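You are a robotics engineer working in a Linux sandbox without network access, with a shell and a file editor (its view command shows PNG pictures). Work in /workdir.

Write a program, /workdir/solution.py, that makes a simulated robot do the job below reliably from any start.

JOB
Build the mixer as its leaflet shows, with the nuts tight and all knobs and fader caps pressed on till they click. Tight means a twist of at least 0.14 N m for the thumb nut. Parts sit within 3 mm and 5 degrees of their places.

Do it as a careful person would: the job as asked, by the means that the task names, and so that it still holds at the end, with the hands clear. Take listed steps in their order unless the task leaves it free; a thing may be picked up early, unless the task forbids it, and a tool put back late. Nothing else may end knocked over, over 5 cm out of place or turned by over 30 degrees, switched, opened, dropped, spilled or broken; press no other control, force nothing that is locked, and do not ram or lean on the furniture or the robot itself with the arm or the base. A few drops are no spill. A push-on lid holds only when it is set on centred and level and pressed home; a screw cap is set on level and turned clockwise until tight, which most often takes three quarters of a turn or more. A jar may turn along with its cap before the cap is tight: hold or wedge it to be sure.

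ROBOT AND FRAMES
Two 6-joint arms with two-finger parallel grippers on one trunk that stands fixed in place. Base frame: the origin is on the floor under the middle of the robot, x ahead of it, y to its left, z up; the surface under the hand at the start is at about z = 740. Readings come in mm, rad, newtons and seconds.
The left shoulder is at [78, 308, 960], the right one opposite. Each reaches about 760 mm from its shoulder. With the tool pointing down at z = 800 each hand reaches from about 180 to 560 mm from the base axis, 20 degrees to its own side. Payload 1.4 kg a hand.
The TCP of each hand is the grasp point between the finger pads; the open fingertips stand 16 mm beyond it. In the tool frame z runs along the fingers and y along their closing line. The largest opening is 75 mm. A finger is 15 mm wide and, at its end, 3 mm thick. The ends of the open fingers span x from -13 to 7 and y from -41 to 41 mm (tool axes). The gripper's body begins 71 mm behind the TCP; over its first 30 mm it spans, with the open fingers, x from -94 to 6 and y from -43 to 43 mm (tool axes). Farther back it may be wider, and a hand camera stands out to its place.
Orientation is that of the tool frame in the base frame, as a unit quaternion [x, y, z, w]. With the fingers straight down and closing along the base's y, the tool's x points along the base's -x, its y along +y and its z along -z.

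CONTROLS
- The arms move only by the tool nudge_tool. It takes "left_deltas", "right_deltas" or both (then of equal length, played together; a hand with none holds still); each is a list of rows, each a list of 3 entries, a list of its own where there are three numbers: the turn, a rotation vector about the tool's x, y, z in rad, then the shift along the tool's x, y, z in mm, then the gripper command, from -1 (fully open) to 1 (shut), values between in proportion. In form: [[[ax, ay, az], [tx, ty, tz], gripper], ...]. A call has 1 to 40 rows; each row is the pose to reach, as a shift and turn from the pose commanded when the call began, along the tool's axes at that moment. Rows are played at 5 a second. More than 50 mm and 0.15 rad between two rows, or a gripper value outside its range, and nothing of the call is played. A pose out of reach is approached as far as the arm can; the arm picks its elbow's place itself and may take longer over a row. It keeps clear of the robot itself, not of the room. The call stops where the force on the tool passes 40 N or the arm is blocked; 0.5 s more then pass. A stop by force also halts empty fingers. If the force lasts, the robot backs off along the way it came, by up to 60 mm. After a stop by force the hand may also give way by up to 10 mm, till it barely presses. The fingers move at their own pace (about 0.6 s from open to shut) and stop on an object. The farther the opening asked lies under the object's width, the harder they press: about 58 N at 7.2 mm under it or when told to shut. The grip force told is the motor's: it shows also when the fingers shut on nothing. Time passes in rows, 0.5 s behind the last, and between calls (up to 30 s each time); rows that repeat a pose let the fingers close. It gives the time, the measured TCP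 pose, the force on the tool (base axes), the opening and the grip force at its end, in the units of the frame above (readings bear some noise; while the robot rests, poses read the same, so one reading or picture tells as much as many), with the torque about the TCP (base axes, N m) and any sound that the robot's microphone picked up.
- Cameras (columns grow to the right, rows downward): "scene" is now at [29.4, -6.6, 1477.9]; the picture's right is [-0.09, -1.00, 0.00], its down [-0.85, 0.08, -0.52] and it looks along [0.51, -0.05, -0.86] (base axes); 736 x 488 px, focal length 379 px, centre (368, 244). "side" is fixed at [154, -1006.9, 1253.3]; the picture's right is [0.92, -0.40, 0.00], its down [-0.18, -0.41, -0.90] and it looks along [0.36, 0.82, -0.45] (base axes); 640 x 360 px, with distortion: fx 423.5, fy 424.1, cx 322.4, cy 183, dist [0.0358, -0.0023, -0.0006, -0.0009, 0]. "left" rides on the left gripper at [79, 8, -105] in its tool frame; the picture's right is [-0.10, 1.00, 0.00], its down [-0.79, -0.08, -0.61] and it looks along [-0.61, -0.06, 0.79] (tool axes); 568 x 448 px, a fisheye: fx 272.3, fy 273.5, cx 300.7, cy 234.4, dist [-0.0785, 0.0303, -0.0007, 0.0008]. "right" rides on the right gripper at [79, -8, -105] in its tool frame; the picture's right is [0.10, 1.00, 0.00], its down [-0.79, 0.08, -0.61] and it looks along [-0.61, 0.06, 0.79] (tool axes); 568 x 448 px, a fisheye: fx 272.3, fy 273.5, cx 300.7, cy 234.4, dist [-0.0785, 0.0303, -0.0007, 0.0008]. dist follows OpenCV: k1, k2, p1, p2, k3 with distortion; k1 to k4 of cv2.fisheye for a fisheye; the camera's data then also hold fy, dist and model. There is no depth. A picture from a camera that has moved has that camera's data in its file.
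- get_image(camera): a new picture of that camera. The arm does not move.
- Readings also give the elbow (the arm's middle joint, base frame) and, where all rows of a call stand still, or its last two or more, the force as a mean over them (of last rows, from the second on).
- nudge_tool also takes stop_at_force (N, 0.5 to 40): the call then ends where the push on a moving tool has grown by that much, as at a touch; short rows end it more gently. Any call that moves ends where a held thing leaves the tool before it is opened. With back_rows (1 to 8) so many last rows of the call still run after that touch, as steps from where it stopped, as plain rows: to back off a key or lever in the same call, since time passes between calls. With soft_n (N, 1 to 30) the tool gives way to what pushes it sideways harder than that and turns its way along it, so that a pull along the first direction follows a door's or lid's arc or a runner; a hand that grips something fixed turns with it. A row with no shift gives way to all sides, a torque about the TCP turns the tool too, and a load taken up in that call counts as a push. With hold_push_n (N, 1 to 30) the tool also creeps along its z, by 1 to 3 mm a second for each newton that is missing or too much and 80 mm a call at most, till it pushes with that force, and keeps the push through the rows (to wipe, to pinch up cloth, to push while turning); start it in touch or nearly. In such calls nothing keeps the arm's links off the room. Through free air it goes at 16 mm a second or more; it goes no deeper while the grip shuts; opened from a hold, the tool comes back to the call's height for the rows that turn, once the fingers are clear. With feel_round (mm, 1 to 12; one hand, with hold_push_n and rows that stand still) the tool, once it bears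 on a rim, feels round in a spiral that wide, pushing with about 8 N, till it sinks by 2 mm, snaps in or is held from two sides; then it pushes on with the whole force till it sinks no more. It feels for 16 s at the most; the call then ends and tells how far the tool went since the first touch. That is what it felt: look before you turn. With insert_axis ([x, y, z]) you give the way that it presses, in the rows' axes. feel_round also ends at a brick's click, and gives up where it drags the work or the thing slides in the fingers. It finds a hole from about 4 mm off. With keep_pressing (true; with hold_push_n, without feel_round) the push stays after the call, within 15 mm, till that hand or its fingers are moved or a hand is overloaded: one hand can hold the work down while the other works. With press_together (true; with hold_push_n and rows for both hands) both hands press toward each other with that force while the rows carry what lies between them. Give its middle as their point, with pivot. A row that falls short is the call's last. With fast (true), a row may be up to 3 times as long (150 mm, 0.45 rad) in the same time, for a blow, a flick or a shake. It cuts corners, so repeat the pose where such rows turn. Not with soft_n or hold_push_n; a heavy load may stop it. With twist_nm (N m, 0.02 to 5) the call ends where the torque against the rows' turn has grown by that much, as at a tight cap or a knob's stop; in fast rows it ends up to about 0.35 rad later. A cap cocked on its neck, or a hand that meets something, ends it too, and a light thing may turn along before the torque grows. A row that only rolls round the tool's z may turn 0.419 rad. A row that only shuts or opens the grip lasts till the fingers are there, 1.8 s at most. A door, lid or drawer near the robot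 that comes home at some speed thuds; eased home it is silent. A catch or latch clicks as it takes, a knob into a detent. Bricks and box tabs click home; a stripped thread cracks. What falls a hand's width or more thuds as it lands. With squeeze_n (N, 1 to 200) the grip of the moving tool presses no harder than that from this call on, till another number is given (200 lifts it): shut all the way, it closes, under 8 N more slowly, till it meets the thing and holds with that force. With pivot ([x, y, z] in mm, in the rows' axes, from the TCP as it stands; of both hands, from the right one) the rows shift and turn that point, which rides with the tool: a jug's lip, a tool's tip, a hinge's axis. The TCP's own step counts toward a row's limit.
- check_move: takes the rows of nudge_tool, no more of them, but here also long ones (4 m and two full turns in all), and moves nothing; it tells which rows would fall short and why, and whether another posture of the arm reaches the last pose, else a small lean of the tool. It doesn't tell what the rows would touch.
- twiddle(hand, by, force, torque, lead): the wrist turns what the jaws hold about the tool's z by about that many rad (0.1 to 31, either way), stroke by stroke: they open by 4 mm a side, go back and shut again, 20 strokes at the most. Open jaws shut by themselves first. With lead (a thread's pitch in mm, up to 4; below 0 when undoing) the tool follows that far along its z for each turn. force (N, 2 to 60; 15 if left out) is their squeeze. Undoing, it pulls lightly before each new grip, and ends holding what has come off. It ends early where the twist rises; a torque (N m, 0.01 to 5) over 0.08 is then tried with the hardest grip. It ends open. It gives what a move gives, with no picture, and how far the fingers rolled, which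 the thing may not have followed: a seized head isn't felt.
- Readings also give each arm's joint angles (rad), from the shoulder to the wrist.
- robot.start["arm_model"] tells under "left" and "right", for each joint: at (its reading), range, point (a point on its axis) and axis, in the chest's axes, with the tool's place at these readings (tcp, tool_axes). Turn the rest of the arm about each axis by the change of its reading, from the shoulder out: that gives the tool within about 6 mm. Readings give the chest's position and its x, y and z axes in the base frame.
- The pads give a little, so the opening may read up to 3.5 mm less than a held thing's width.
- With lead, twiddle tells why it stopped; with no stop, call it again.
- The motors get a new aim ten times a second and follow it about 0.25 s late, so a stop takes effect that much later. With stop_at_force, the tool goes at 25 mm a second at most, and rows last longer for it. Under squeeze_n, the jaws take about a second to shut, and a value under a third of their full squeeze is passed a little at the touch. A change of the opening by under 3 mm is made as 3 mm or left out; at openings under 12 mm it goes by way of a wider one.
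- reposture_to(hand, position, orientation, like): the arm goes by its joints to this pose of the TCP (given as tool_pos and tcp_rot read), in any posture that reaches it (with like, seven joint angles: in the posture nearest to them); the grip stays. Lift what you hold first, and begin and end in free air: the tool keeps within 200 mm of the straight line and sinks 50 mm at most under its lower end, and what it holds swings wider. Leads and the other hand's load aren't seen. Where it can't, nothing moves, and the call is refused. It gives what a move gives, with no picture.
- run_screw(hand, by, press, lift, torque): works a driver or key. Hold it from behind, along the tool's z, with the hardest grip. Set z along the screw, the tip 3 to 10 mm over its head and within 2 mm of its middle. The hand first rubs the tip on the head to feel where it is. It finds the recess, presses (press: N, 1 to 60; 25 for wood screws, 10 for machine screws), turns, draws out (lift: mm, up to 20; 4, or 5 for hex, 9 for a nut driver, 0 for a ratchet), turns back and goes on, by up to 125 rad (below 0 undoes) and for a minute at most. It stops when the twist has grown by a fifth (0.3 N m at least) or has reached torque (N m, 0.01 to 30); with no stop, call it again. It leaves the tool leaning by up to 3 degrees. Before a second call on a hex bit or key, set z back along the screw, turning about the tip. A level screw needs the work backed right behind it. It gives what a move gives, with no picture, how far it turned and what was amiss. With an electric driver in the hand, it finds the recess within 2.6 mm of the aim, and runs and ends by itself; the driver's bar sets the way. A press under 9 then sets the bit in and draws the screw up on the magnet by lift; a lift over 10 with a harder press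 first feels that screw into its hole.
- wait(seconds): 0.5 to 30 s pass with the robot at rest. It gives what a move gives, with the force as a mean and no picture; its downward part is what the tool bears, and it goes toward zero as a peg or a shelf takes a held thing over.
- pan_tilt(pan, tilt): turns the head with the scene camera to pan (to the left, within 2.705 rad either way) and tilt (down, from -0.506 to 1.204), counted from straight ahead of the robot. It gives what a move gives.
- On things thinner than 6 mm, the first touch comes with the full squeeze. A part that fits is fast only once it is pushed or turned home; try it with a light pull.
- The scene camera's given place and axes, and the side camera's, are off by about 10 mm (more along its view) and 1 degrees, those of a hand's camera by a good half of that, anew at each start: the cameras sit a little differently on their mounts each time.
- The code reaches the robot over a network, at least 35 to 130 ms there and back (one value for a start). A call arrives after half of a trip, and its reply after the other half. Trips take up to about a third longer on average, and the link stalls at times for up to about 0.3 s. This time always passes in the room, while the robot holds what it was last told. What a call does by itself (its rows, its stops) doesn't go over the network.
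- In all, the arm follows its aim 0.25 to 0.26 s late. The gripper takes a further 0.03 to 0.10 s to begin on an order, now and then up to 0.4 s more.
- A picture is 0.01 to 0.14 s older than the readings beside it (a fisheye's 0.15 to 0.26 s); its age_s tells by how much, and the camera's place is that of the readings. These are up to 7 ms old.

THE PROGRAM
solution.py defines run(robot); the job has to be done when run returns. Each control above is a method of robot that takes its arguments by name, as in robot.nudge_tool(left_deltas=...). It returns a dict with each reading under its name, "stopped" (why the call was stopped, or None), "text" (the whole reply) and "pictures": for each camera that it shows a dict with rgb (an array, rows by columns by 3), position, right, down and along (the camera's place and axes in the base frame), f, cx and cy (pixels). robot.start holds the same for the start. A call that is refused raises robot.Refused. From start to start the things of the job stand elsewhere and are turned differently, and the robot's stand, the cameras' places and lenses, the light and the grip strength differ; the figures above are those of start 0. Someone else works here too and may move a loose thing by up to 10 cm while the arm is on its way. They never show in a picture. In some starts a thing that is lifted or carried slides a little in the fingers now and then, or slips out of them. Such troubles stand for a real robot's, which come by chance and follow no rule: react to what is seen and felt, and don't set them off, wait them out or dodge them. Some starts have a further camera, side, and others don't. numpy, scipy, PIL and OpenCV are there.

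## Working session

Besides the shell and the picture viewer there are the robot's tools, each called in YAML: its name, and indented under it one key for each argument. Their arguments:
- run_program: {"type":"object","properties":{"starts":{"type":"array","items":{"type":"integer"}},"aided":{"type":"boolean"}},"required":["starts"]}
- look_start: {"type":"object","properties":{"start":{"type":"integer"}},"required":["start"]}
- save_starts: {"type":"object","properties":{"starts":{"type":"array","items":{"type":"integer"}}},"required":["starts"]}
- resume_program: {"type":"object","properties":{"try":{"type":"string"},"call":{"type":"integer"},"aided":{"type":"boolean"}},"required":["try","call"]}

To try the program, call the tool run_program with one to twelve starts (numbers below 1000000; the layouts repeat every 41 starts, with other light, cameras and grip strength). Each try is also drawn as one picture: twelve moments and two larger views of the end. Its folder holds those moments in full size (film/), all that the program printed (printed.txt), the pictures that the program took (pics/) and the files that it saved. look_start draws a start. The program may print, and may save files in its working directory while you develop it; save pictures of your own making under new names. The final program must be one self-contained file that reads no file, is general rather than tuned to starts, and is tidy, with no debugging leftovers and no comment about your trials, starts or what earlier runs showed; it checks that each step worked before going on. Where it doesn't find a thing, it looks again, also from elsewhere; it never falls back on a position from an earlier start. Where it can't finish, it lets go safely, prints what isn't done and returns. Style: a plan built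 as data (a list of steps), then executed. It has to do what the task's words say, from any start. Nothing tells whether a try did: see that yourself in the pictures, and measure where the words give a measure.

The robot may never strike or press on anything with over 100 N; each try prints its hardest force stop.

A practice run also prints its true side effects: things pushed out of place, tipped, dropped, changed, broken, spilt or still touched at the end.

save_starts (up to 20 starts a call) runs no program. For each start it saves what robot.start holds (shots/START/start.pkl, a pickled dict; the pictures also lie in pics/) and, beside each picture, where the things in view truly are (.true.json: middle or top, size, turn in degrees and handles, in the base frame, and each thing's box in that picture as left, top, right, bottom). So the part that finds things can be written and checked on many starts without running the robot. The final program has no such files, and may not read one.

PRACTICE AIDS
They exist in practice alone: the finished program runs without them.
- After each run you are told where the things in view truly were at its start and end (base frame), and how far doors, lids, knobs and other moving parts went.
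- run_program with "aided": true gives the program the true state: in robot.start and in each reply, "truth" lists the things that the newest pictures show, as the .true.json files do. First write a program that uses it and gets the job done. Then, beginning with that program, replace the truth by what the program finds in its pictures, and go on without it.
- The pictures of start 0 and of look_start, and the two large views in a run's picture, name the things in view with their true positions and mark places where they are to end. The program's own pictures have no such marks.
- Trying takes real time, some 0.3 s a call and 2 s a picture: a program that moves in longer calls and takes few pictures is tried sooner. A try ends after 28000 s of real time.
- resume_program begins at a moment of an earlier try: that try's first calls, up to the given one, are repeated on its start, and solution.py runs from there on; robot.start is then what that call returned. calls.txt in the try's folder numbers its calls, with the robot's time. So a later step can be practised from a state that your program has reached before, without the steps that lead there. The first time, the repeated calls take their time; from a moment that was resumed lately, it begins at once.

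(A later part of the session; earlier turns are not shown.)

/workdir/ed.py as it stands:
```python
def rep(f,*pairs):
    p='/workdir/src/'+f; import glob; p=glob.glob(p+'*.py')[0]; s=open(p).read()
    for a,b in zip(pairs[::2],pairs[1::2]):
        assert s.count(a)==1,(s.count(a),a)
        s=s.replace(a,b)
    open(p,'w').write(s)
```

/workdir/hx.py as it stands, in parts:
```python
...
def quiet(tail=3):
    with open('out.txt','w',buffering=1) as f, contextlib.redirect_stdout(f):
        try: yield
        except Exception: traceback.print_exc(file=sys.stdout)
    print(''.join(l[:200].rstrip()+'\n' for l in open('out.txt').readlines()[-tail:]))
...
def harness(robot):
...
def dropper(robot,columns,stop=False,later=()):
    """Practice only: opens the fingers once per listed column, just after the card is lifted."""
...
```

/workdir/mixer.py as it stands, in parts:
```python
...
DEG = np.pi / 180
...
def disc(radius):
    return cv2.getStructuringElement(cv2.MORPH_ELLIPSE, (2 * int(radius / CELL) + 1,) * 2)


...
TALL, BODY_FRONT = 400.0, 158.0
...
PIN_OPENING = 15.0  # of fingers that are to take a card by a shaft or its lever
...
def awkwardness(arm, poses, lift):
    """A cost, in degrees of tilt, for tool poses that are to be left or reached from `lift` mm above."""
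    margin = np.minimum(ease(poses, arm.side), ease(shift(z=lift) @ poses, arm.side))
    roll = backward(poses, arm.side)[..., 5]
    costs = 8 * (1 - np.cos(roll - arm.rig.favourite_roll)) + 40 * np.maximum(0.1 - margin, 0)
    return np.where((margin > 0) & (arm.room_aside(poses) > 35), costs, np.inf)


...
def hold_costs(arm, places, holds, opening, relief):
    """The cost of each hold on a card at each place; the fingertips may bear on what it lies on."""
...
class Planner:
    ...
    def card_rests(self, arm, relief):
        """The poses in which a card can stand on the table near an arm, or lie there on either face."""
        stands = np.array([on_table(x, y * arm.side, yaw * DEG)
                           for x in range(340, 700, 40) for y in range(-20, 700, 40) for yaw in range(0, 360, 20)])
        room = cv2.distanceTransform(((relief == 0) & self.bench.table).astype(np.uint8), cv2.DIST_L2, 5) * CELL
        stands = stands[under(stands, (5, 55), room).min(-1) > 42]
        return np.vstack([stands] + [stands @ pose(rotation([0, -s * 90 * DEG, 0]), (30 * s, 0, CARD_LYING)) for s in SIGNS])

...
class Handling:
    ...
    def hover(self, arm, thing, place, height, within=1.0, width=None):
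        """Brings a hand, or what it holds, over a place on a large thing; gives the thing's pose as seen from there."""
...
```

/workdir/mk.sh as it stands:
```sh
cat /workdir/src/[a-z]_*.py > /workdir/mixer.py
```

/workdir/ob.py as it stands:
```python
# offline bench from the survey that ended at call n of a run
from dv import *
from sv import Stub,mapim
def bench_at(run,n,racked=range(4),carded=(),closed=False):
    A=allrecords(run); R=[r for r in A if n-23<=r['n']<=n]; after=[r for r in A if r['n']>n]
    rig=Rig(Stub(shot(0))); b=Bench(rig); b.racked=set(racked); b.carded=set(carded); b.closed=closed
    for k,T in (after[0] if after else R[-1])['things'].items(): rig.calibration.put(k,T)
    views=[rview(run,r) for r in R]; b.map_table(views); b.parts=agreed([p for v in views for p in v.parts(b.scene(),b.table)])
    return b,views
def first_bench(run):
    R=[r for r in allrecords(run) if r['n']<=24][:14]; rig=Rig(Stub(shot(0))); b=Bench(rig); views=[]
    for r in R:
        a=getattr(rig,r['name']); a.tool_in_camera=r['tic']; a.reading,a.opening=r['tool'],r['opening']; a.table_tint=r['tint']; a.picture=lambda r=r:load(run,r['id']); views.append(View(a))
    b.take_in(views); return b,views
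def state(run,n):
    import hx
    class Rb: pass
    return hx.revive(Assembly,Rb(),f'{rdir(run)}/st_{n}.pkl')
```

View /workdir/v/a.png

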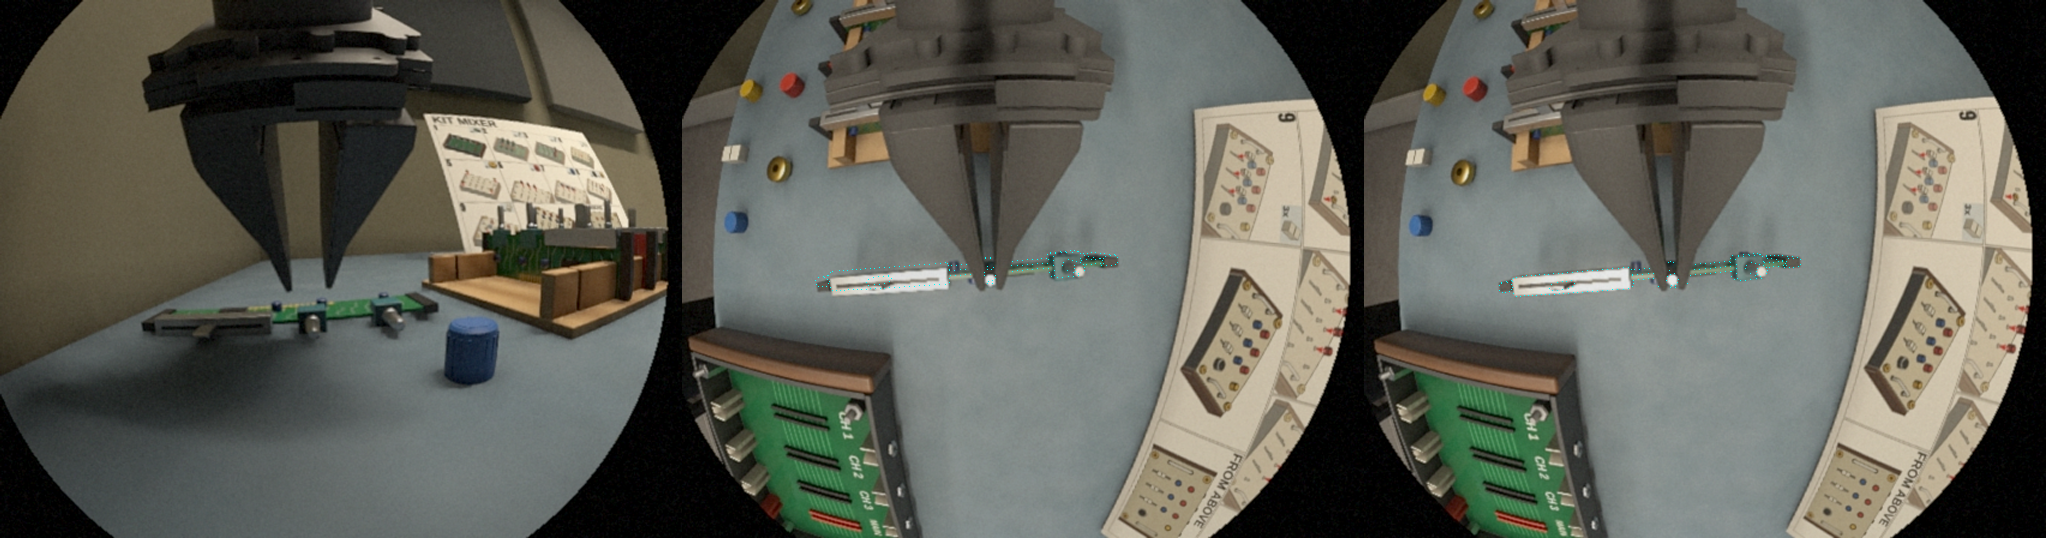

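```bash
cd /workdir && grep SURVEY runs/049_start50/out.txt | cut -c1-130; cat src/c_*.py | sed -n 1,144p
```

```text
SURVEY #24 case(557.7,115.2,740.0;-83.9) rack(499.6,379.5,740.0;-81.7) plate(685.4,-276.0,740.0;22.3) cap(426,25) cap(409,-18) nut
SURVEY #198 case(408.9,9.7,740.0;-85.5) rack(499.0,379.9,740.0;-81.7) plate(685.4,-275.7,740.0;22.4) black(478,-185) cap(352,-213)
# ---------------------------------------------------------------- the kit and the fingers
# The mixer's frame has x towards the MAIN side, y towards the GAIN row and z up from its foot.

COLUMNS = (-69, -23, 23, 69)  # CH1, CH2, CH3, MAIN
GAIN_ROW, TONE_ROW, MAIN_ROW, FADER_ROW = 52, 14, -36, -38
STUDS = [(x, y) for x in (-111, 111) for y in (-76, 76)]
RACK_SLOTS = (-66, -22, 22, 66)
RACK_FLOOR, CASE_FLOOR, PLATE_FOOT, PLATE_TOP, STUD_TOP, SHAFT_TOP, LEVER_TOP = 6.0, 8.0, 50.0, 52.0, 60.5, 68.0, 63.0
HANDLE_X, HANDLE_Z = 111.0, 31.0
CARD_LYING = 6.0  # the height of a card's board when it lies flat
SIGNS = (-1, 1)
CREAM = (225, 215, 190)
GROUND = [box((-900, 900), (-900, 900), (-20, 0), (112, 130, 145), tracked=False)]
PLATE_GROUND = [box((-900, 900), (-900, 900), (-20, 0), CREAM, tracked=False)]


def shaft_rows(main):
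    return GAIN_ROW, MAIN_ROW if main else TONE_ROW


def card_marks(main):
    """Points on a card, by the colour that shows there."""
    return {"red" if main else "green": [(0, y, z) for y in range(-66, 67, 12) for z in (10, 16, 22)],
            "yellow": [(0, y, 3) for y in range(-24, 25, 8)],
            "teal": [(0, y + 3 * a, 33 + 3 * b) for y in shaft_rows(main) for a in SIGNS for b in SIGNS]}


def card_model(main, x=0.0, z=0.0):
    board = ((200, 75, 65), (125, 38, 25)) if main else ((70, 125, 75), (40, 58, 25))
    solids = [box(around(x, 1.26), (-72, 72), (z, z + 35.7), *board)]
    solids += [box(around(x, 2.4), (s * 72, s * 80), (z, z + 37.7), (62, 60, 60), (38, 35, 35)) for s in SIGNS]
    for y in shaft_rows(main):
        solids += [box(around(x, 5.85), around(y, 6.9), (z + 26.6, z + 39.5), (55, 90, 95), (40, 58, 52)),
                   cylinder(x, y, 2.5, (z + 39.5, z + 60), (170, 165, 160), (125, 115, 105), sides=10)]
    if not main:
        solids += [box(around(x, 4.7), around(FADER_ROW, 31.9), (z + 28.6, z + 39.7), ANY),
                   box(around(x, 1.2), around(FADER_ROW, 4), (z + 39.7, z + 55), ANY)]
    return solids


def stray_model(main):
    """A card that is in no slot shows its gold contacts, too."""
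    return card_model(main) + [box(around(0, 1.3), (-28, 28), (0, 6), (190, 175, 80), (190, 175, 80))]


def rack_model():
    solids = [box((-88.2, 88.2), (-83.1, 83.1), (0, RACK_FLOOR), (155, 115, 75))]
    for a, b in zip((-89.5, *RACK_SLOTS), (*RACK_SLOTS, 89.5)):
        solids += [box((a + 1.6, b - 1.6), around(s * 64, 4.9), (RACK_FLOOR, 26), (190, 140, 90), (110, 70, 35))
                   for s in SIGNS]
    return solids


def case_model():
    wall, red = ((80, 80, 82), (48, 48, 50)), (175, 50, 40)
    solids = [box((-122, 122), (-86, 86), (2, CASE_FLOOR), (35, 105, 55))]
    for s in SIGNS:
        solids += [box((-126.7, 126.7), (s * 85.9, s * 89.5), (2, PLATE_FOOT), *wall),
                   box((s * 122, s * 126.7), (-86, 86), (2, PLATE_FOOT), *wall),
                   box((s * 126.7, s * 137.1), (-90.7, 90.7), (2, 48.4), (125, 85, 60))]
        for x in COLUMNS:
            main = x == COLUMNS[-1]
            solids.append(box(around(x + s * 4.7, 1.75), (-29.6, 29.6), (CASE_FLOOR, 12.8), red if main else (40, 40, 40)))
            solids += [box(around(x + s * 6.2, 1.6), around(end * 78.9, 7.2), (CASE_FLOOR, 42.3), red if main else (200, 195, 175))
                       for end in SIGNS]
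    for x, y in STUDS:
        solids += [cylinder(x, y, 5.5, (CASE_FLOOR, PLATE_FOOT), (170, 170, 170), ANY, sides=6, tracked=False),
                   cylinder(x, y, 1.9, (PLATE_FOOT, STUD_TOP), ANY, sides=8)]
    return solids


def plate_model(z=0.0, hole=(85, 100, 110)):
    face = (z + 2, z + 2.02)
    solids = [box((-125, 125), (-90, 90), (z, face[0]), CREAM, CREAM)]
    for x in COLUMNS:
        main = x == COLUMNS[-1]
        solids += [cylinder(x, y, 4.35, face, hole, flat=True) for y in shaft_rows(main)]
        if not main:
            solids.append(box(around(x, 2.7), around(FADER_ROW, 28), face, hole, flat=True))
    solids += [cylinder(x, y, 3.4, face, hole, flat=True) for x, y in STUDS]
    for k, lamp in enumerate([(170, 60, 50), (200, 160, 60)] + [(75, 130, 70)] * 4):
        solids += [box(around(x, 3.1), around(23.1 - 5.83 * k, 1.6), face, lamp, flat=True) for x in (64, 74)]
    for x in (-HANDLE_X, HANDLE_X):
        solids += [cylinder(x, y, 5, (face[0], z + 30), ANY, sides=6, tracked=False) for y in (-32, 32)]
        solids.append(box(around(x, 4), (-36, 36), around(z + HANDLE_Z, 4), ANY, tracked=False))
    return solids


def round_model(profile, colour, vivid=True):
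    """A turned part from its (radius, height) steps."""
    return [cylinder(0, 0, *zip(a, b), colour, colour, sides=20, vivid=vivid) for a, b in zip(profile, profile[1:])]


KNOB = ((8.5, 0), (8.5, 15.6), (7.1, 18))
PART_MODELS = {
    "nut": [cylinder(0, 0, 6.5, (0, 4.4), ANY), cylinder(0, 0, 9.6, (4.4, 13), ANY, sides=20),
            cylinder(0, 0, 3.1, (13, 13.02), ANY, flat=True)],
    "red": round_model(KNOB, (140, 30, 28)),
    "blue": round_model(KNOB, (35, 65, 140)),
    "yellow": round_model(KNOB, (160, 125, 20)),
    "black": round_model(((14, 0), (14, 15.6), (12.6, 18)), (30, 30, 32), vivid=False),
    "cap": [box((-6.6, 6.6), (-11.9, 11.9), (0, 12.4), (215, 205, 195), (85, 85, 85)),
            box((-6.4, 6.4), (-0.6, 0.6), (12.4, 12.42), (60, 55, 50), flat=True)],
}


class Seat:
    """The place of a nut, knob or cap on the mixer, and the pin (stud, shaft or lever) that takes it."""

    def __init__(self, kind, x, y):
        self.kind, self.home = kind, shift(x, y, PLATE_TOP if kind == "nut" else PLATE_TOP + 2)
        self.top = shift(x, y, {"nut": STUD_TOP, "cap": LEVER_TOP}.get(kind, SHAFT_TOP))
        self.fast = False


def closed_model():
    """What shows of the mixer once the faceplate is on."""
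    solids = [box((-126.7, 126.7), (-89.5, 89.5), (2, PLATE_FOOT), (48, 48, 50), (48, 48, 50), tracked=False)]
    solids += [box((s * 126.7, s * 137.1), (-90.7, 90.7), (2, 48.4), (125, 85, 60)) for s in SIGNS]
    solids += [cylinder(x, y, 1.9, (PLATE_TOP, STUD_TOP), ANY, sides=8) for x, y in STUDS]
    for x in COLUMNS:
        main = x == COLUMNS[-1]
        solids += [cylinder(x, y, 2.5, (PLATE_TOP, SHAFT_TOP), (170, 165, 160), (125, 115, 105), sides=10)
                   for y in shaft_rows(main)]
        if not main:
            solids.append(box(around(x, 1.2), around(FADER_ROW, 4), (PLATE_TOP, LEVER_TOP), ANY))
    return solids + plate_model(PLATE_FOOT, (70, 65, 55))


# A finger's sections from tip to root, in the tool's frame: z, x from, x to, y from, y to.
FINGER = ((16, -4.7, 7.2, 0, 2.6), (-8.9, -24.8, 6.5, 0.3, 7.4), (-48, -65.8, 7.2, 4.2, 22.9), (-70, -80, 7, 4, 24))
# The outermost points of the gripper's body and of its camera.
HAND_CORNERS = np.array([(x, s * y, z, 1) for x, y, z in ((-97, 46, -68), (9, 46, -68), (112, 24, -119)) for s in SIGNS])


def finger_model(opening):
    solids = []
    for s in SIGNS:
        rings = [[(x, s * (opening / 2 + y), z) for x, y in ((x0, y0), (x1, y0), (x1, y1), (0.3 * x0 + 0.7 * x1, y1))]
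                 for z, x0, x1, y0, y1 in FINGER]
        solids += [Solid(rings[k + 1], rings[k], (30, 30, 32), (30, 30, 32), tracked=k < 2) for k in range(3)]
    return solids
```

```bash
cd /workdir && cat ed.py t68.py; cat src/a_*.py | sed -n 1,158p
```

```text
def rep(f,*pairs):
    p='/workdir/src/'+f; import glob; p=glob.glob(p+'*.py')[0]; s=open(p).read()
    for a,b in zip(pairs[::2],pairs[1::2]):
        assert s.count(a)==1,(s.count(a),a)
        s=s.replace(a,b)
    open(p,'w').write(s)
from ob import *
import time,re,sys
def desc(T): return '%s ypr%s'%(apply(T,(0,0,30)).round().astype(int).tolist(),Rotation.from_matrix(T[:3,:3]).as_euler('ZXY',degrees=True).round().astype(int).tolist())
for f in sorted(glob.glob('runs/%s_*/st_s*.pkl'%sys.argv[1]))+glob.glob('runs/*/st_found.pkl'):
    run=f.split('/')[1]; w=state(run,f.split('st_')[-1][:-4]); b=w.bench
    if b.stray is None or f.endswith(('s227.pkl','s252.pkl','s277.pkl','s391.pkl','s430.pkl','s324.pkl','s346.pkl','s368.pkl','s223.pkl','s254.pkl')): continue
    end=b.place('case')@shift(COLUMNS[len(b.carded)],0,CASE_FLOOR); out=f'{run} {f.split("st_")[-1][:-4]} '+desc(b.stray); t=time.time()
    try:
        for k in range(5):
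            arm,h,rest=w.planner.stray_leg(end)
            if rest is None: break
            out+=' -> '+desc(rest); b.stray=rest
    except Trouble as e: out+=' '+str(e)
    print(out.replace(', ',','),'%.0fs'%(time.time()-t))
"""Builds the kit mixer: cards, faceplate, thumb nuts, knobs and fader caps.

Lengths are in mm and angles in rad. Poses are 4 x 4 matrices in the robot's base frame unless a
name says otherwise. The hand cameras fit outline models of the parts to their pictures; the same
fits calibrate the arms, and every grasp and fit is steered and checked by them.
"""
import copy
import functools
import itertools

import cv2
import numpy as np
from numpy.linalg import inv, norm
from scipy.spatial.transform import Rotation

TABLE = 740.0
UP = np.array([0.0, 0.0, 1.0])
DEG = np.pi / 180


class Trouble(Exception):
    """A step did not work."""


# ---------------------------------------------------------------- geometry

def pose(turn=np.eye(3), place=(0, 0, 0)):
    T = np.eye(4)
    T[:3, :3], T[:3, 3] = turn, place
    return T


def shift(x=0.0, y=0.0, z=0.0):
    return pose(place=(x, y, z))


def rotation(vector):
    return Rotation.from_rotvec(vector).as_matrix()


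def rotation_vector(R):
    return Rotation.from_matrix(R[..., :3, :3]).as_rotvec()


def about_z(angle):
    c, s = np.cos(angle), np.sin(angle)
    return np.array([[c, -s, 0], [s, c, 0], [0, 0, 1.0]])


def on_table(x, y, yaw=0.0):
    return pose(about_z(yaw), (x, y, TABLE))


def yaw_of(T):
    return np.arctan2(T[1, 0] - T[0, 1], T[0, 0] + T[1, 1])


def lean_of(T):
    return np.arccos(np.clip(T[2, 2], -1, 1))


def levelled(T):
    return pose(about_z(yaw_of(T)), T[:3, 3])


def wrap(angle, period=2 * np.pi):
    return (angle + period / 2) % period - period / 2


def apply(T, points):
    return np.asarray(points, float) @ T[:3, :3].T + T[:3, 3]


def twist(x):
    return pose(rotation(x[:3]), x[3:])


def twists(xs):
    poses = np.zeros(xs.shape[:-1] + (4, 4))
    poses[..., :3, :3], poses[..., :3, 3], poses[..., 3, 3] = rotation(xs.reshape(-1, 6)[:, :3]).reshape(*xs.shape[:-1], 3, 3), xs[..., 3:], 1
    return poses


def untwist(T):
    return np.r_[rotation_vector(T), T[:3, 3]]


def gap_between(A, B):
    """The turn and shift, along the base's axes, that take pose A to pose B."""
    return np.r_[rotation_vector(B[:3, :3] @ A[:3, :3].T), B[:3, 3] - A[:3, 3]]


def moved(T, gap):
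    return pose(rotation(gap[:3]) @ T[:3, :3], T[:3, 3] + gap[3:])


def hand_pose(place, yaw, tilt):
    """Fingers down, leaning by tilt so that they point towards yaw, and closing level across it."""
    return pose(about_z(yaw) @ rotation([0, -tilt, 0]) @ np.diag([-1.0, 1, -1]), place)


def backed(T, distance):
    """A tool pose drawn back as steeply upwards as its fingers can leave what lies between them."""
    way = UP - T[2, 1] * T[:3, 1]
    return shift(*(distance * way / norm(way))) @ T


# ---------------------------------------------------------------- kinematics

ARM_BASE = np.array([60.0, 300.0, 960.0])
SHOULDER_AHEAD, UPPER_ARM, FOREARM, FOREARM_BEND, WRIST_LINK = 20.0, 264.0, 252.25, 0.2402, 74.0
TCP_FROM_WRIST = np.array([44.0, 0.0, 166.3])
JOINT_LOW = np.array([-2.4, -1.4, 0.75, -1.44, 0.2, -1.93])
JOINT_HIGH = np.array([2.4, 1.9, 2.8, 1.44, 2.94, 1.93])


def forward(q, side):
    """The tool pose at joint angles q and its Jacobian (turn, shift). side: 1 left, -1 right."""
    across = np.array([-np.sin(q[0]), np.cos(q[0]), 0])
    out = np.cross(across, UP)
    pitches = np.cumsum(q[1:4]) - [0, FOREARM_BEND, 0]
    links = np.outer(np.sin(pitches), out) + np.outer(np.cos(pitches), UP)
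    base = ARM_BASE * [1, side, 1]
    points = np.cumsum([base, SHOULDER_AHEAD * out, *(links * [[UPPER_ARM], [FOREARM], [WRIST_LINK]]), 0 * UP], 0)
    hinge = np.cross(across, links[2])
    z = np.cos(q[4]) * across + np.sin(q[4]) * links[2]
    x = np.cos(q[5]) * hinge + np.sin(q[5]) * np.cross(z, hinge)
    R = np.c_[x, np.cross(z, x), z]
    tcp = points[-1] + R @ TCP_FROM_WRIST
    axes = np.array([UP, across, across, across, hinge, z])
    return pose(R, tcp), np.vstack([axes.T, np.cross(axes, tcp - points).T])


def backward(T, side):
    """Joint angles for one tool pose or many; out of reach the elbow's angle falls below its bend."""
    x, z = T[..., :3, 0], T[..., :3, 2]
    wrist = T[..., :3, 3] - T[..., :3, :3] @ TCP_FROM_WRIST - ARM_BASE * [1, side, 1]
    swing = np.arctan2(wrist[..., 1], wrist[..., 0])
    c, s = np.cos(swing), np.sin(swing)
    pitch = np.arctan2(z[..., 0] * c + z[..., 1] * s, z[..., 2]) % (2 * np.pi)
    hinge = np.stack([np.cos(pitch) * c, np.cos(pitch) * s, -np.sin(pitch)], -1)
    roll = np.arctan2((x * np.cross(z, hinge)).sum(-1), (x * hinge).sum(-1))
    out = norm(wrist[..., :2], axis=-1) - SHOULDER_AHEAD - WRIST_LINK * np.sin(pitch)
    up = wrist[..., 2] - WRIST_LINK * np.cos(pitch)
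    cosine = (out ** 2 + up ** 2 - UPPER_ARM ** 2 - FOREARM ** 2) / (2 * UPPER_ARM * FOREARM)
    bend = np.arccos(np.clip(cosine, -1, 1))
    shoulder = np.arctan2(out, up) - np.arctan2(FOREARM * np.sin(bend), UPPER_ARM + FOREARM * np.cos(bend))
    elbow = bend + FOREARM_BEND
    return np.stack([swing, shoulder, elbow - np.maximum(cosine - 1, 0), pitch - shoulder - elbow,
                     np.arccos(np.clip(z[..., 1] * c - z[..., 0] * s, -1, 1)), roll], -1)


def ease(T, side):
    """How far (rad) the joints stay inside their comfortable ranges at a tool pose; below 0 outside."""
    q = backward(np.asarray(T), side)
    return np.minimum(q - JOINT_LOW, JOINT_HIGH - q).min(-1)
```

```bash
cd /workdir && (python3 t68.py 049 > v/before.txt 2>&1; cat v/before.txt | cut -c1-200 | tail -50)
```

```text
049_start50 s198 [494,440,774] ypr[-74,0,85] -> [420,580,746] ypr[-140,0,90] -> [500,220,770] ypr[-80,0,0] 6s
049_start51 s259 [634,380,774] ypr[-76,0,1] 0s
049_start51 s317 [632,364,775] ypr[-76,0,-82] 0s
049_start51 s342 [632,364,775] ypr[-76,0,-82] 0s
049_start51 s367 [634,364,773] ypr[-76,0,-82] 0s
049_start51 s392 [636,364,774] ypr[-76,1,-81] 0s
049_start51 s417 [632,362,776] ypr[-76,0,-82] 0s
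049_start51 s442 [636,361,772] ypr[-76,1,-81] -> [460,500,770] ypr[-60,0,0] 2s
049_start54 s275 [646,287,796] ypr[-126,0,1] 0s
049_start54 s307 [645,287,797] ypr[-126,0,1] 0s
049_start54 s339 [646,289,796] ypr[-126,0,1] 0s
049_start54 s371 [646,286,796] ypr[-126,0,1] 0s
049_start54 s433 [611,252,795] ypr[-126,1,1] 0s
049_start54 s495 [568,179,796] ypr[-126,0,1] 2s
049_start54 s555 [612,244,768] ypr[-125,-1,-91] -> [460,380,746] ypr[160,0,-90] -> [540,420,746] ypr[80,0,-90] -> [500,420,770] ypr[-80,0,0] 3s
049_start56 s214 [592,452,759] ypr[-124,9,-88] -> [420,460,746] ypr[120,0,-90] -> [420,540,770] ypr[-80,0,0] 5s
049_start56 s319 [572,353,787] ypr[-103,1,46] -> [460,500,770] ypr[-20,0,0] 2s
049_start56 s403 [551,287,795] ypr[-103,0,1] 2s
049_start56 s460 [570,293,771] ypr[-104,1,90] -> [460,500,770] ypr[-20,0,0] 2s
049_start56 s511 [401,441,748] ypr[-39,0,79] -> [460,500,770] ypr[-20,0,0] 2s
049_start56 s552 [401,439,749] ypr[-39,-1,84] -> [460,500,770] ypr[-20,0,0] 2s
049_start56 s596 [401,439,749] ypr[-39,-1,85] -> [460,500,770] ypr[-20,0,0] 2s
049_start57 s222 [652,408,749] ypr[-93,0,-89] -> [460,460,746] ypr[20,0,-90] -> [460,420,770] ypr[-80,0,0] 4s
049_start57 s337 [637,308,775] ypr[-96,0,1] 0s
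049_start57 s398 [623,163,746] ypr[-96,1,91] -> [460,380,746] ypr[-80,0,90] -> [500,420,770] ypr[-20,0,0] 4s
049_start57 s512 [620,262,788] ypr[-96,8,0] 0s
049_start58 s217 [531,386,786] ypr[-92,-9,0] 0s
049_start58 s359 [525,252,775] ypr[-92,0,1] 0s
049_start58 s414 [525,325,767] ypr[-91,0,-89] -> [420,540,770] ypr[-100,0,0] 2s
049_start58 s468 [422,583,748] ypr[79,0,-80] -> [420,500,770] ypr[-60,0,0] 2s
039_start20 found [641,217,746] ypr[-69,0,90] -> [420,540,746] ypr[-60,0,90] -> [500,500,770] ypr[-20,0,0] 7s
040_start12 found [489,381,749] ypr[-77,0,-88] -> [380,500,770] ypr[-60,0,0] 2s
040_start7 found [578,360,775] ypr[-93,0,2] 0s
040_start2 found [593,344,774] ypr[-87,0,0] 0s
040_start3 found [604,472,757] ypr[-117,10,-86] -> [420,540,746] ypr[120,0,-90] -> [500,580,770] ypr[-100,0,0] 5s
037_start8 found [529,431,771] ypr[-91,-2,-90] -> [420,580,770] ypr[-80,0,0] 3s
040_start15 found [581,419,796] ypr[-104,0,1] 0s
040_start13 found [634,273,774] ypr[-126,0,-82] -> [500,380,746] ypr[180,0,-90] -> [500,420,746] ypr[100,0,-90] -> [500,420,770] ypr[-80,0,0] 4s
040_start9 found [493,424,788] ypr[-82,0,45] -> [580,220,770] ypr[-60,0,0] 3s
040_start21 found [633,417,775] ypr[-76,0,2] 0s
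```

```bash
cd /workdir && grep -A12 "LEG #511" runs/049_start56/out.txt | cut -c1-170;  grep -A9 "LEG #596" runs/049_start56/out.txt | cut -c1-170; grep -B8 "met something" runs/049_start58/out.txt | cut -c1-170 | head -12
```

```text
LEG #511 [401.  440.7 748.5] ypr[-38.7  -0.3  79.1] left y-36 dir [ 0.79  0.   -0.62] tilt27 -> [420. 500. 770.] ypr[20.  0.  0.]
    see card #513 [400.8 441.2 746.8] ypr[-38.4  -1.   84. ]
    see card #517 [401.4 440.3 747.6] ypr[-38.5  -0.4  80.5]
    see card #519 [401.3 441.7 747.7] ypr[-38.4  -0.4  82.8]
    see card #521 [401.4 440.9 746.8] ypr[-38.6  -0.5  83.3]
    see card #523 [401.5 440.3 747.5] ypr[-38.6  -0.3  80.6]
    see card #525 [401.4 441.9 747.4] ypr[-38.4  -0.3  82.8]
[511-526] hover RAISED Trouble('the hand does not come to rest over the card')
main card: the hand does not come to rest over the card
[526-530] free_hands -> 
    see case r #552 q0.76 1342  jump [-0.  0.] res [-0.1  0.4  1.2] [-0.1  0.1 -0. ]
    see case r #552 q0.79 1191  jump [-0.1  0. ] res [-1.6 -0.1  0.7] [-0.1  0.1 -0. ]
    see case r #552 q0.75 903  jump [ 0.1 -0.1] res [ 0.1 -0.7 -1. ] [-0.   0.2  0.1]
LEG #596 [401.5 438.9 749.3] ypr[-39.1  -1.3  84.6] left y-36 dir [ 0.87  0.   -0.5 ] tilt25 -> [460. 540. 770.] ypr[-0.  0.  0.]
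    see card #599 [401.3 440.6 746.9] ypr[-38.6  -0.8  83.4]
    see card #602 [401.  441.7 747.1] ypr[-38.3  -0.5  82.6]
[597-602] hover L(op15.1) card (-10.2,-36.0,60.3;0.0) 25 -> (377.7,460.1,743.2;-38.8)
    grip #604 4.6
[605-616] rest_card L(op16.8) (460.0,540.0,740.0;0.0) -> 
LEG #616 [460. 540. 770.] ypr[-0.  0.  0.] left y-1 dir [ 0.    0.28 -0.96] tilt16 -> False
    see card #618 [462.6 540.7 768.3] ypr[-0.1 -0.1 -1.2]
    see card #622 [462.8 542.  768.5] ypr[ 0.1  0.1 -0.2]
    see card #626 [462.7 541.  770.3] ypr[ 0.   0.9 -0.8]
    see plate r #414 q0.99 270  jump [0.  0.1] res [-0.2  2.1  0.2] [-0.   0.1  0.2]
    see plate r #414 q0.94 223  jump [-0.1 -0.1] res [-1.3 -1.3  0.6] [-0.2  0.3 -0.2]
SURVEY #414 case(420.2,6.7,740.0;-85.8) rack(524.2,315.1,740.0;88.4) plate(619.0,-350.0,740.0;-171.2) yellow(353,-187) cap(352,-247) red(352,220) black(426,-232) cap(476,
LEG #414 [524.8 325.4 766.7] ypr[-91.4   0.3 -88.5] left y-36 dir [-0.87  0.   -0.5 ] tilt29 -> [540. 540. 770.] ypr[-80.   0.   0.]
    see card #416 [524.8 323.6 768.4] ypr[-91.2   0.4 -88.4]
    see card #419 [524.3 323.  768.4] ypr[-91.3   0.4 -86.8]
[414-419] hover L(op15.1) card (11.4,-36.0,58.2;0.0) 25 -> (523.6,293.0,766.8;-91.7)
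    grip #422 4.5
[423-431] rest_card RAISED Trouble('the left hand met something')
main card: the left hand met something
```

```bash
cd /workdir && python3 - <<'E'
from ed import rep
rep('g','''def hold_costs(arm, places, holds, opening, relief):
    """The cost of each hold on a card at each place; the fingertips may bear on what it lies on."""
    rows = awkwardness(arm, places[:, None] @ holds, 40)
    for place''','''def hold_costs(arm, places, holds, opening, relief, berth=20, lift=40):
    """The cost of each hold on a card at each place; the fingertips may bear on what it lies on."""
    poses = places[:, None] @ holds
    tilts = np.arccos(np.clip(-poses[..., 2, 2], -1, 1)) / DEG
    rows = awkwardness(arm, poses, lift) + np.where(tilts < 63, np.maximum(tilts - 40, 0), np.inf)
    relief = np.maximum(relief, cv2.dilate(relief * (relief > 35) * (relief < TALL), disc(berth)))
    for place''',
'direct = hold_costs(arm, now, faces, 22, relief)[0] + finish','direct = hold_costs(arm, now, faces, 22, relief, 8, 55)[0] + finish',
'''taking, rests = hold_costs(arm, now, pins, PIN_OPENING, relief)[0] + effort, self.card_rests(arm, relief)''',
'''taking, rests = hold_costs(arm, now, pins, PIN_OPENING, relief, 8)[0] + effort, self.card_rests(arm, relief)''',
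'by_rest = (hold_costs(arm, rests, faces, 26, relief) + finish).min(1)','by_rest = (hold_costs(arm, rests, faces, 26, relief, lift=55) + finish).min(1)',
'''        return rests[costs.argmin()]
''','''        return rests[(costs + self.bench.chance.uniform(0, 5, len(costs))).argmin()]
''')
rep('h','norm(miss[:3]) < 1.5 * DEG:','norm(miss[:3]) < (4 if thing == "card" else 1.5) * DEG:',
'self.hover(arm, "card", hold, height, width=opening)','self.hover(arm, "card", hold, height, 2.0, opening)')
E
sh mk.sh; python3 t68.py 049 > v/after.txt 2>&1; cut -c1-200 v/after.txt
```

```text
049_start50 s198 [494,440,774] ypr[-74,0,85] no hand can take the card where it lies 0s
049_start51 s259 [634,380,774] ypr[-76,0,1] 0s
049_start51 s317 [632,364,775] ypr[-76,0,-82] -> [460,500,770] ypr[-60,0,0] 2s
049_start51 s342 [632,364,775] ypr[-76,0,-82] -> [460,500,770] ypr[-60,0,0] 2s
049_start51 s367 [634,364,773] ypr[-76,0,-82] -> [460,500,770] ypr[-60,0,0] 2s
049_start51 s392 [636,364,774] ypr[-76,1,-81] -> [460,500,770] ypr[-60,0,0] 2s
049_start51 s417 [632,362,776] ypr[-76,0,-82] -> [460,500,770] ypr[-60,0,0] 2s
049_start51 s442 [636,361,772] ypr[-76,1,-81] -> [460,500,770] ypr[-60,0,0] 2s
049_start54 s275 [646,287,796] ypr[-126,0,1] 0s
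049_start54 s307 [645,287,797] ypr[-126,0,1] 0s
049_start54 s339 [646,289,796] ypr[-126,0,1] 0s
049_start54 s371 [646,286,796] ypr[-126,0,1] 0s
049_start54 s433 [611,252,795] ypr[-126,1,1] 0s
049_start54 s495 [568,179,796] ypr[-126,0,1] 2s
049_start54 s555 [612,244,768] ypr[-125,-1,-91] -> [460,380,746] ypr[160,0,-90] -> [540,420,746] ypr[80,0,-90] -> [500,380,770] ypr[-80,0,0] 3s
049_start56 s214 [592,452,759] ypr[-124,9,-88] -> [420,460,746] ypr[-60,0,-90] -> [420,540,770] ypr[-80,0,0] 5s
049_start56 s319 [572,353,787] ypr[-103,1,46] -> [460,500,770] ypr[-20,0,0] 2s
049_start56 s403 [551,287,795] ypr[-103,0,1] 0s
049_start56 s460 [570,293,771] ypr[-104,1,90] -> [460,500,770] ypr[-20,0,0] 2s
049_start56 s511 [401,441,748] ypr[-39,0,79] -> [460,500,770] ypr[-20,0,0] 2s
049_start56 s552 [401,439,749] ypr[-39,-1,84] -> [460,500,770] ypr[-20,0,0] 2s
049_start56 s596 [401,439,749] ypr[-39,-1,85] -> [460,500,770] ypr[-20,0,0] 2s
049_start57 s222 [652,408,749] ypr[-93,0,-89] -> [460,460,746] ypr[20,0,-90] -> [460,380,770] ypr[-80,0,0] 4s
049_start57 s337 [637,308,775] ypr[-96,0,1] 0s
049_start57 s398 [623,163,746] ypr[-96,1,91] -> [460,460,746] ypr[-80,0,90] -> [500,420,770] ypr[-20,0,0] 4s
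049_start57 s512 [620,262,788] ypr[-96,8,0] 0s
049_start58 s217 [531,386,786] ypr[-92,-9,0] 0s
049_start58 s359 [525,252,775] ypr[-92,0,1] 0s
049_start58 s414 [525,325,767] ypr[-91,0,-89] -> [420,540,770] ypr[-100,0,0] 2s
049_start58 s468 [422,583,748] ypr[79,0,-80] -> [460,500,770] ypr[-60,0,0] 2s
039_start20 found [641,217,746] ypr[-69,0,90] -> [420,540,746] ypr[-60,0,90] -> [500,500,770] ypr[-20,0,0] 7s
040_start12 found [489,381,749] ypr[-77,0,-88] -> [380,500,770] ypr[-60,0,0] 2s
040_start7 found [578,360,775] ypr[-93,0,2] 0s
040_start2 found [593,344,774] ypr[-87,0,0] 0s
040_start3 found [604,472,757] ypr[-117,10,-86] -> [460,540,746] ypr[100,0,-90] -> [420,540,770] ypr[-60,0,0] 5s
037_start8 found [529,431,771] ypr[-91,-2,-90] -> [380,580,770] ypr[-80,0,0] 4s
040_start15 found [581,419,796] ypr[-104,0,1] 0s
040_start13 found [634,273,774] ypr[-126,0,-82] -> [500,380,746] ypr[180,0,-90] -> [460,460,746] ypr[120,0,-90] -> [500,420,770] ypr[-100,0,0] 3s
040_start9 found [493,424,788] ypr[-82,0,45] -> [460,580,770] ypr[0,0,0] 2s
040_start21 found [633,417,775] ypr[-76,0,2] 0s
```

```bash
cd /workdir && python3 - <<'E'
from ed import rep
rep('g','faces, 22, relief, 8, 55)','faces, 22, relief, 4, 55)','PIN_OPENING, relief, 8)[0]','PIN_OPENING, relief, 4)[0]')
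E
sh mk.sh; python3 t68.py 049 2>&1 | cut -c1-200 | grep -E "start50|no hand|start54"
```

```text
049_start50 s198 [494,440,774] ypr[-74,0,85] -> [420,580,746] ypr[-140,0,90] -> [460,220,770] ypr[-80,0,0] 6s
049_start54 s275 [646,287,796] ypr[-126,0,1] 0s
049_start54 s307 [645,287,797] ypr[-126,0,1] 0s
049_start54 s339 [646,289,796] ypr[-126,0,1] 0s
049_start54 s371 [646,286,796] ypr[-126,0,1] 0s
049_start54 s433 [611,252,795] ypr[-126,1,1] 0s
049_start54 s495 [568,179,796] ypr[-126,0,1] 2s
049_start54 s555 [612,244,768] ypr[-125,-1,-91] -> [460,380,746] ypr[160,0,-90] -> [540,420,746] ypr[80,0,-90] -> [500,380,770] ypr[-80,0,0] 3s
```

```bash
cd /workdir && cat > solution.py <<'E'
import sys; sys.path.insert(0,'/workdir')
from hx import *
def run(robot):
  with quiet(1):
    robot=harness(robot); dropper(robot,[0]); M.run(robot)
E
```

```text
(no output)
```

run_program:
  starts: [50,59,60,61,62,63]
  aided: true

```text
start 50: the program ran to its end; ended at 2082 s after 1020 calls; force stops 0; side effects: none; picture: runs/050_start50/film.png
truly, at the start (base frame, mm): mixer case middle [557.0, 115.0, 770.0], turned -84.0 degrees; channel card middle [491.0, 445.0, 776.0], turned -82.0 degrees; channel card middle [509.0, 314.0, 776.0], turned -82.0 degrees; channel card middle [497.0, 401.0, 776.0], turned -82.0 degrees; main card middle [503.0, 357.0, 776.0], turned -82.0 degrees; faceplate middle [679.0, -276.0, 758.0], turned 22.0 degrees; thumb nut middle [345.0, 452.0, 746.0], turned 29.0 degrees; thumb nut middle [413.0, 159.0, 746.0], turned -102.0 degrees; thumb nut middle [421.0, 119.0, 746.0], turned -56.0 degrees; thumb nut middle [470.0, -146.0, 746.0], turned -62.0 degrees; red knob middle [375.0, 353.0, 749.0], turned -33.0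 degrees; red knob middle [357.0, 79.0, 749.0], turned -118.0 degrees; red knob middle [351.0, -290.0, 749.0], turned -15.0 degrees; blue knob middle [399.0, 510.0, 749.0], turned 29.0 degrees; blue knob middle [487.0, -250.0, 749.0], turned -30.0 degrees; blue knob middle [338.0, 237.0, 749.0], turned -21.0 degrees
truly, at the end (base frame, mm): mixer case middle [408.0, 10.0, 770.0], turned -86.0 degrees; channel card middle [403.0, 79.0, 778.0], turned -86.0 degrees; channel card middle [409.0, -13.0, 778.0], turned -86.0 degrees; channel card middle [406.0, 33.0, 778.0], turned -86.0 degrees; main card middle [412.0, -59.0, 778.0], turned -86.0 degrees; faceplate middle [408.0, 11.0, 808.0], turned -86.0 degrees; thumb nut middle [325.0, 116.0, 799.0], turned 1.0 degrees; thumb nut middle [477.0, 125.0, 799.0], turned -42.0 degrees; thumb nut middle [491.0, -96.0, 799.0], turned -21.0 degrees; thumb nut middle [339.0, -106.0, 799.0], turned -96.0 degrees; red knob middle [455.0, 82.0, 803.0], turned -104.0 degrees; red knob middle [461.0, -10.0, 803.0], turned 82.0 degrees; red knob middle [458.0, 36.0, 803.0], turned 20.0 degrees; blue knob middle [420.0, 34.0, 803.0], turned -28.0 degrees; blue knob middle [423.0, -12.0, 803.0], turned -41.0 degrees; blue knob middle [417.0, 79.0, 803.0], turned -33.0 degrees
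The mixer is built.

start 59: the program ran to its end; ended at 2133 s after 1023 calls; force stops 0; side effects: none; picture: runs/050_start59/film.png
truly, at the start (base frame, mm): mixer case middle [580.0, 18.0, 770.0], turned -88.0 degrees; channel card middle [622.0, 382.0, 776.0], turned -81.0 degrees; channel card middle [643.0, 251.0, 776.0], turned -81.0 degrees; channel card middle [629.0, 338.0, 776.0], turned -81.0 degrees; main card middle [636.0, 295.0, 776.0], turned -81.0 degrees; faceplate middle [726.0, -351.0, 758.0], turned 144.0 degrees; thumb nut middle [493.0, 484.0, 746.0], turned 9.0 degrees; thumb nut middle [455.0, 241.0, 746.0], turned -89.0 degrees; thumb nut middle [449.0, 107.0, 746.0], turned -47.0 degrees; thumb nut middle [487.0, -356.0, 746.0], turned -177.0 degrees; red knob middle [562.0, 460.0, 749.0], turned -44.0 degrees; red knob middle [491.0, 198.0, 749.0], turned -17.0 degrees; red knob middle [401.0, 16.0, 749.0], turned -140.0 degrees; blue knob middle [402.0, -91.0, 749.0], turned -64.0 degrees; blue knob middle [491.0, -242.0, 749.0], turned -116.0 degrees; blue knob middle [391.0, 80.0, 749.0], turned -128.0 degrees
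truly, at the end (base frame, mm): mixer case middle [439.0, -4.0, 770.0], turned -93.0 degrees; channel card middle [443.0, 65.0, 778.0], turned -93.0 degrees; channel card middle [438.0, -27.0, 778.0], turned -93.0 degrees; channel card middle [441.0, 19.0, 778.0], turned -93.0 degrees; main card middle [435.0, -73.0, 778.0], turned -93.0 degrees; faceplate middle [439.0, -5.0, 808.0], turned -93.0 degrees; thumb nut middle [370.0, 111.0, 799.0], turned -28.0 degrees; thumb nut middle [509.0, -120.0, 799.0], turned -155.0 degrees; thumb nut middle [522.0, 102.0, 799.0], turned 3.0 degrees; thumb nut middle [357.0, -111.0, 799.0], turned -72.0 degrees; red knob middle [493.0, 16.0, 803.0], turned -58.0 degrees; red knob middle [495.0, 62.0, 803.0], turned 41.0 degrees; red knob middle [490.0, -30.0, 803.0], turned 129.0 degrees; blue knob middle [452.0, -28.0, 803.0], turned 9.0 degrees; blue knob middle [455.0, 18.0, 803.0], turned 18.0 degrees; blue knob middle [457.0, 64.0, 803.0], turned -131.0 degrees
The mixer is built.

start 60: the program ran to its end; ended at 2004 s after 996 calls; force stops 0; side effects: none; picture: runs/050_start60/film.png
truly, at the start (base frame, mm): mixer case middle [616.0, 38.0, 770.0], turned -106.0 degrees; channel card middle [639.0, 368.0, 776.0], turned -92.0 degrees; channel card middle [635.0, 236.0, 776.0], turned -92.0 degrees; channel card middle [638.0, 324.0, 776.0], turned -92.0 degrees; main card middle [637.0, 280.0, 776.0], turned -92.0 degrees; faceplate middle [653.0, -293.0, 758.0], turned -88.0 degrees; thumb nut middle [472.0, 282.0, 746.0], turned 62.0 degrees; thumb nut middle [384.0, 292.0, 746.0], turned -138.0 degrees; thumb nut middle [443.0, -171.0, 746.0], turned 136.0 degrees; thumb nut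 middle [437.0, -233.0, 746.0], turned 162.0 degrees; red knob middle [578.0, 523.0, 749.0], turned 172.0 degrees; red knob middle [429.0, 277.0, 749.0], turned 40.0 degrees; red knob middle [494.0, -319.0, 749.0], turned 61.0 degrees; blue knob middle [431.0, 349.0, 749.0], turned 102.0 degrees; blue knob middle [488.0, -381.0, 749.0], turned -16.0 degrees; blue knob middle [395.0, 205.0, 749.0], turned -90.0 degrees
truly, at the end (base frame, mm): mixer case middle [439.0, 8.0, 770.0], turned -89.0 degrees; channel card middle [438.0, 77.0, 778.0], turned -89.0 degrees; channel card middle [440.0, -14.0, 778.0], turned -89.0 degrees; channel card middle [439.0, 31.0, 778.0], turned -89.0 degrees; main card middle [440.0, -60.0, 778.0], turned -89.0 degrees; faceplate middle [439.0, 9.0, 808.0], turned -89.0 degrees; thumb nut middle [513.0, 121.0, 799.0], turned 47.0 degrees; thumb nut middle [361.0, 118.0, 799.0], turned -96.0 degrees; thumb nut middle [517.0, -101.0, 799.0], turned 142.0 degrees; thumb nut middle [365.0, -104.0, 799.0], turned 65.0 degrees; red knob middle [492.0, -13.0, 803.0], turned 126.0 degrees; red knob middle [490.0, 78.0, 803.0], turned 97.0 degrees; red knob middle [491.0, 32.0, 803.0], turned 91.0 degrees; blue knob middle [453.0, 31.0, 803.0], turned -18.0 degrees; blue knob middle [454.0, -14.0, 803.0], turned -46.0 degrees; blue knob middle [452.0, 77.0, 803.0], turned -61.0 degrees
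The mixer is built.

start 61: the program ran to its end; ended at 2013 s after 969 calls; force stops 0; side effects: none; picture: runs/050_start61/film.png
truly, at the start (base frame, mm): mixer case middle [554.0, 41.0, 770.0], turned -94.0 degrees; channel card middle [559.0, 391.0, 776.0], turned -69.0 degrees; channel card middle [608.0, 268.0, 776.0], turned -69.0 degrees; channel card middle [575.0, 350.0, 776.0], turned -69.0 degrees; main card middle [591.0, 309.0, 776.0], turned -69.0 degrees; faceplate middle [592.0, -303.0, 758.0], turned -123.0 degrees; thumb nut middle [418.0, 114.0, 746.0], turned 66.0 degrees; thumb nut middle [560.0, 470.0, 746.0], turned -157.0 degrees; thumb nut middle [362.0, -299.0, 746.0], turned -169.0 degrees; thumb nut middle [357.0, 31.0, 746.0], turned 113.0 degrees; red knob middle [313.0, 71.0, 749.0], turned 70.0 degrees; red knob middle [418.0, 369.0, 749.0], turned 144.0 degrees; red knob middle [395.0, 27.0, 749.0], turned 82.0 degrees; blue knob middle [418.0, -96.0, 749.0], turned -70.0 degrees; blue knob middle [318.0, 249.0, 749.0], turned 17.0 degrees; blue knob middle [360.0, 300.0, 749.0], turned 118.0 degrees
truly, at the end (base frame, mm): mixer case middle [402.0, 4.0, 770.0], turned -89.0 degrees; channel card middle [401.0, 73.0, 778.0], turned -89.0 degrees; channel card middle [402.0, -19.0, 778.0], turned -89.0 degrees; channel card middle [401.0, 27.0, 778.0], turned -89.0 degrees; main card middle [403.0, -65.0, 778.0], turned -89.0 degrees; faceplate middle [401.0, 4.0, 808.0], turned -89.0 degrees; thumb nut middle [476.0, 116.0, 799.0], turned 32.0 degrees; thumb nut middle [479.0, -106.0, 799.0], turned 124.0 degrees; thumb nut middle [327.0, -107.0, 799.0], turned -48.0 degrees; thumb nut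 middle [324.0, 115.0, 799.0], turned 161.0 degrees; red knob middle [453.0, 28.0, 803.0], turned -19.0 degrees; red knob middle [453.0, 74.0, 803.0], turned 54.0 degrees; red knob middle [454.0, -18.0, 803.0], turned -160.0 degrees; blue knob middle [416.0, -18.0, 803.0], turned -85.0 degrees; blue knob middle [415.0, 28.0, 803.0], turned 33.0 degrees; blue knob middle [415.0, 74.0, 803.0], turned 89.0 degrees
The mixer is built.

start 62: the program ran to its end; ended at 2095 s after 1030 calls; force stops 0; side effects: none; picture: runs/050_start62/film.png
truly, at the start (base frame, mm): mixer case middle [605.0, 54.0, 770.0], turned -111.0 degrees; channel card middle [629.0, 422.0, 776.0], turned -75.0 degrees; channel card middle [662.0, 294.0, 776.0], turned -75.0 degrees; channel card middle [640.0, 379.0, 776.0], turned -75.0 degrees; main card middle [651.0, 337.0, 776.0], turned -75.0 degrees; faceplate middle [643.0, -265.0, 758.0], turned -97.0 degrees; thumb nut middle [395.0, 431.0, 746.0], turned -156.0 degrees; thumb nut middle [413.0, 300.0, 746.0], turned -179.0 degrees; thumb nut middle [483.0, -196.0, 746.0], turned 22.0 degrees; thumb nut middle [438.0, -344.0, 746.0], turned 89.0 degrees; red knob middle [444.0, 54.0, 749.0], turned -88.0 degrees; red knob middle [381.0, -147.0, 749.0], turned -123.0 degrees; red knob middle [380.0, 16.0, 749.0], turned -56.0 degrees; blue knob middle [415.0, 93.0, 749.0], turned 95.0 degrees; blue knob middle [399.0, -42.0, 749.0], turned -73.0 degrees; blue knob middle [487.0, 289.0, 749.0], turned -22.0 degrees
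truly, at the end (base frame, mm): mixer case middle [440.0, 17.0, 770.0], turned -85.0 degrees; channel card middle [434.0, 85.0, 778.0], turned -85.0 degrees; channel card middle [442.0, -6.0, 778.0], turned -85.0 degrees; channel card middle [438.0, 40.0, 778.0], turned -84.0 degrees; main card middle [447.0, -52.0, 778.0], turned -85.0 degrees; faceplate middle [440.0, 17.0, 808.0], turned -84.0 degrees; thumb nut middle [505.0, 134.0, 799.0], turned 162.0 degrees; thumb nut middle [354.0, 120.0, 799.0], turned -177.0 degrees; thumb nut middle [375.0, -101.0, 799.0], turned -22.0 degrees; thumb nut middle [527.0, -87.0, 799.0], turned 138.0 degrees; red knob middle [485.0, 90.0, 803.0], turned -9.0 degrees; red knob middle [490.0, 45.0, 803.0], turned -62.0 degrees; red knob middle [494.0, -1.0, 803.0], turned -67.0 degrees; blue knob middle [452.0, 41.0, 803.0], turned 85.0 degrees; blue knob middle [456.0, -5.0, 803.0], turned 21.0 degrees; blue knob middle [447.0, 86.0, 803.0], turned -47.0 degrees
The mixer is built.

start 63: the program ran to its end; ended at 2910 s after 1565 calls; force stops 0; side effects: none; picture: runs/050_start63/film.png
truly, at the start (base frame, mm): mixer case middle [565.0, 57.0, 770.0], turned -88.0 degrees; channel card middle [601.0, 383.0, 776.0], turned -81.0 degrees; channel card middle [621.0, 252.0, 776.0], turned -81.0 degrees; channel card middle [608.0, 339.0, 776.0], turned -81.0 degrees; main card middle [614.0, 296.0, 776.0], turned -81.0 degrees; faceplate middle [674.0, -287.0, 758.0], turned 177.0 degrees; thumb nut middle [403.0, 314.0, 746.0], turned 32.0 degrees; thumb nut middle [385.0, 270.0, 746.0], turned -56.0 degrees; thumb nut middle [425.0, -20.0, 746.0], turned 56.0 degrees; thumb nut middle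 [462.0, -176.0, 746.0], turned 48.0 degrees; red knob middle [406.0, 207.0, 749.0], turned 26.0 degrees; red knob middle [371.0, -102.0, 749.0], turned 31.0 degrees; red knob middle [508.0, -144.0, 749.0], turned -167.0 degrees; blue knob middle [450.0, 305.0, 749.0], turned 152.0 degrees; blue knob middle [411.0, 135.0, 749.0], turned 167.0 degrees; blue knob middle [413.0, 371.0, 749.0], turned 62.0 degrees
truly, at the end (base frame, mm): mixer case middle [434.0, -2.0, 770.0], turned -87.0 degrees; channel card middle [431.0, 67.0, 778.0], turned -87.0 degrees; channel card middle [435.0, -25.0, 778.0], turned -87.0 degrees; channel card middle [433.0, 21.0, 778.0], turned -87.0 degrees; main card middle [437.0, -70.0, 778.0], turned -87.0 degrees; faceplate middle [434.0, -1.0, 808.0], turned -88.0 degrees; thumb nut middle [505.0, 112.0, 799.0], turned -7.0 degrees; thumb nut middle [354.0, 106.0, 799.0], turned -58.0 degrees; thumb nut middle [515.0, -109.0, 799.0], turned 1.0 degrees; thumb nut middle [363.0, -116.0, 799.0], turned -3.0 degrees; red knob middle [483.0, 69.0, 803.0], turned 105.0 degrees; red knob middle [487.0, -22.0, 803.0], turned 36.0 degrees; red knob middle [485.0, 23.0, 803.0], turned -70.0 degrees; blue knob middle [447.0, 22.0, 803.0], turned 36.0 degrees; blue knob middle [449.0, -24.0, 803.0], turned 52.0 degrees; blue knob middle [445.0, 67.0, 803.0], turned -8.0 degrees
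Not done: fader cap 3, last look
```

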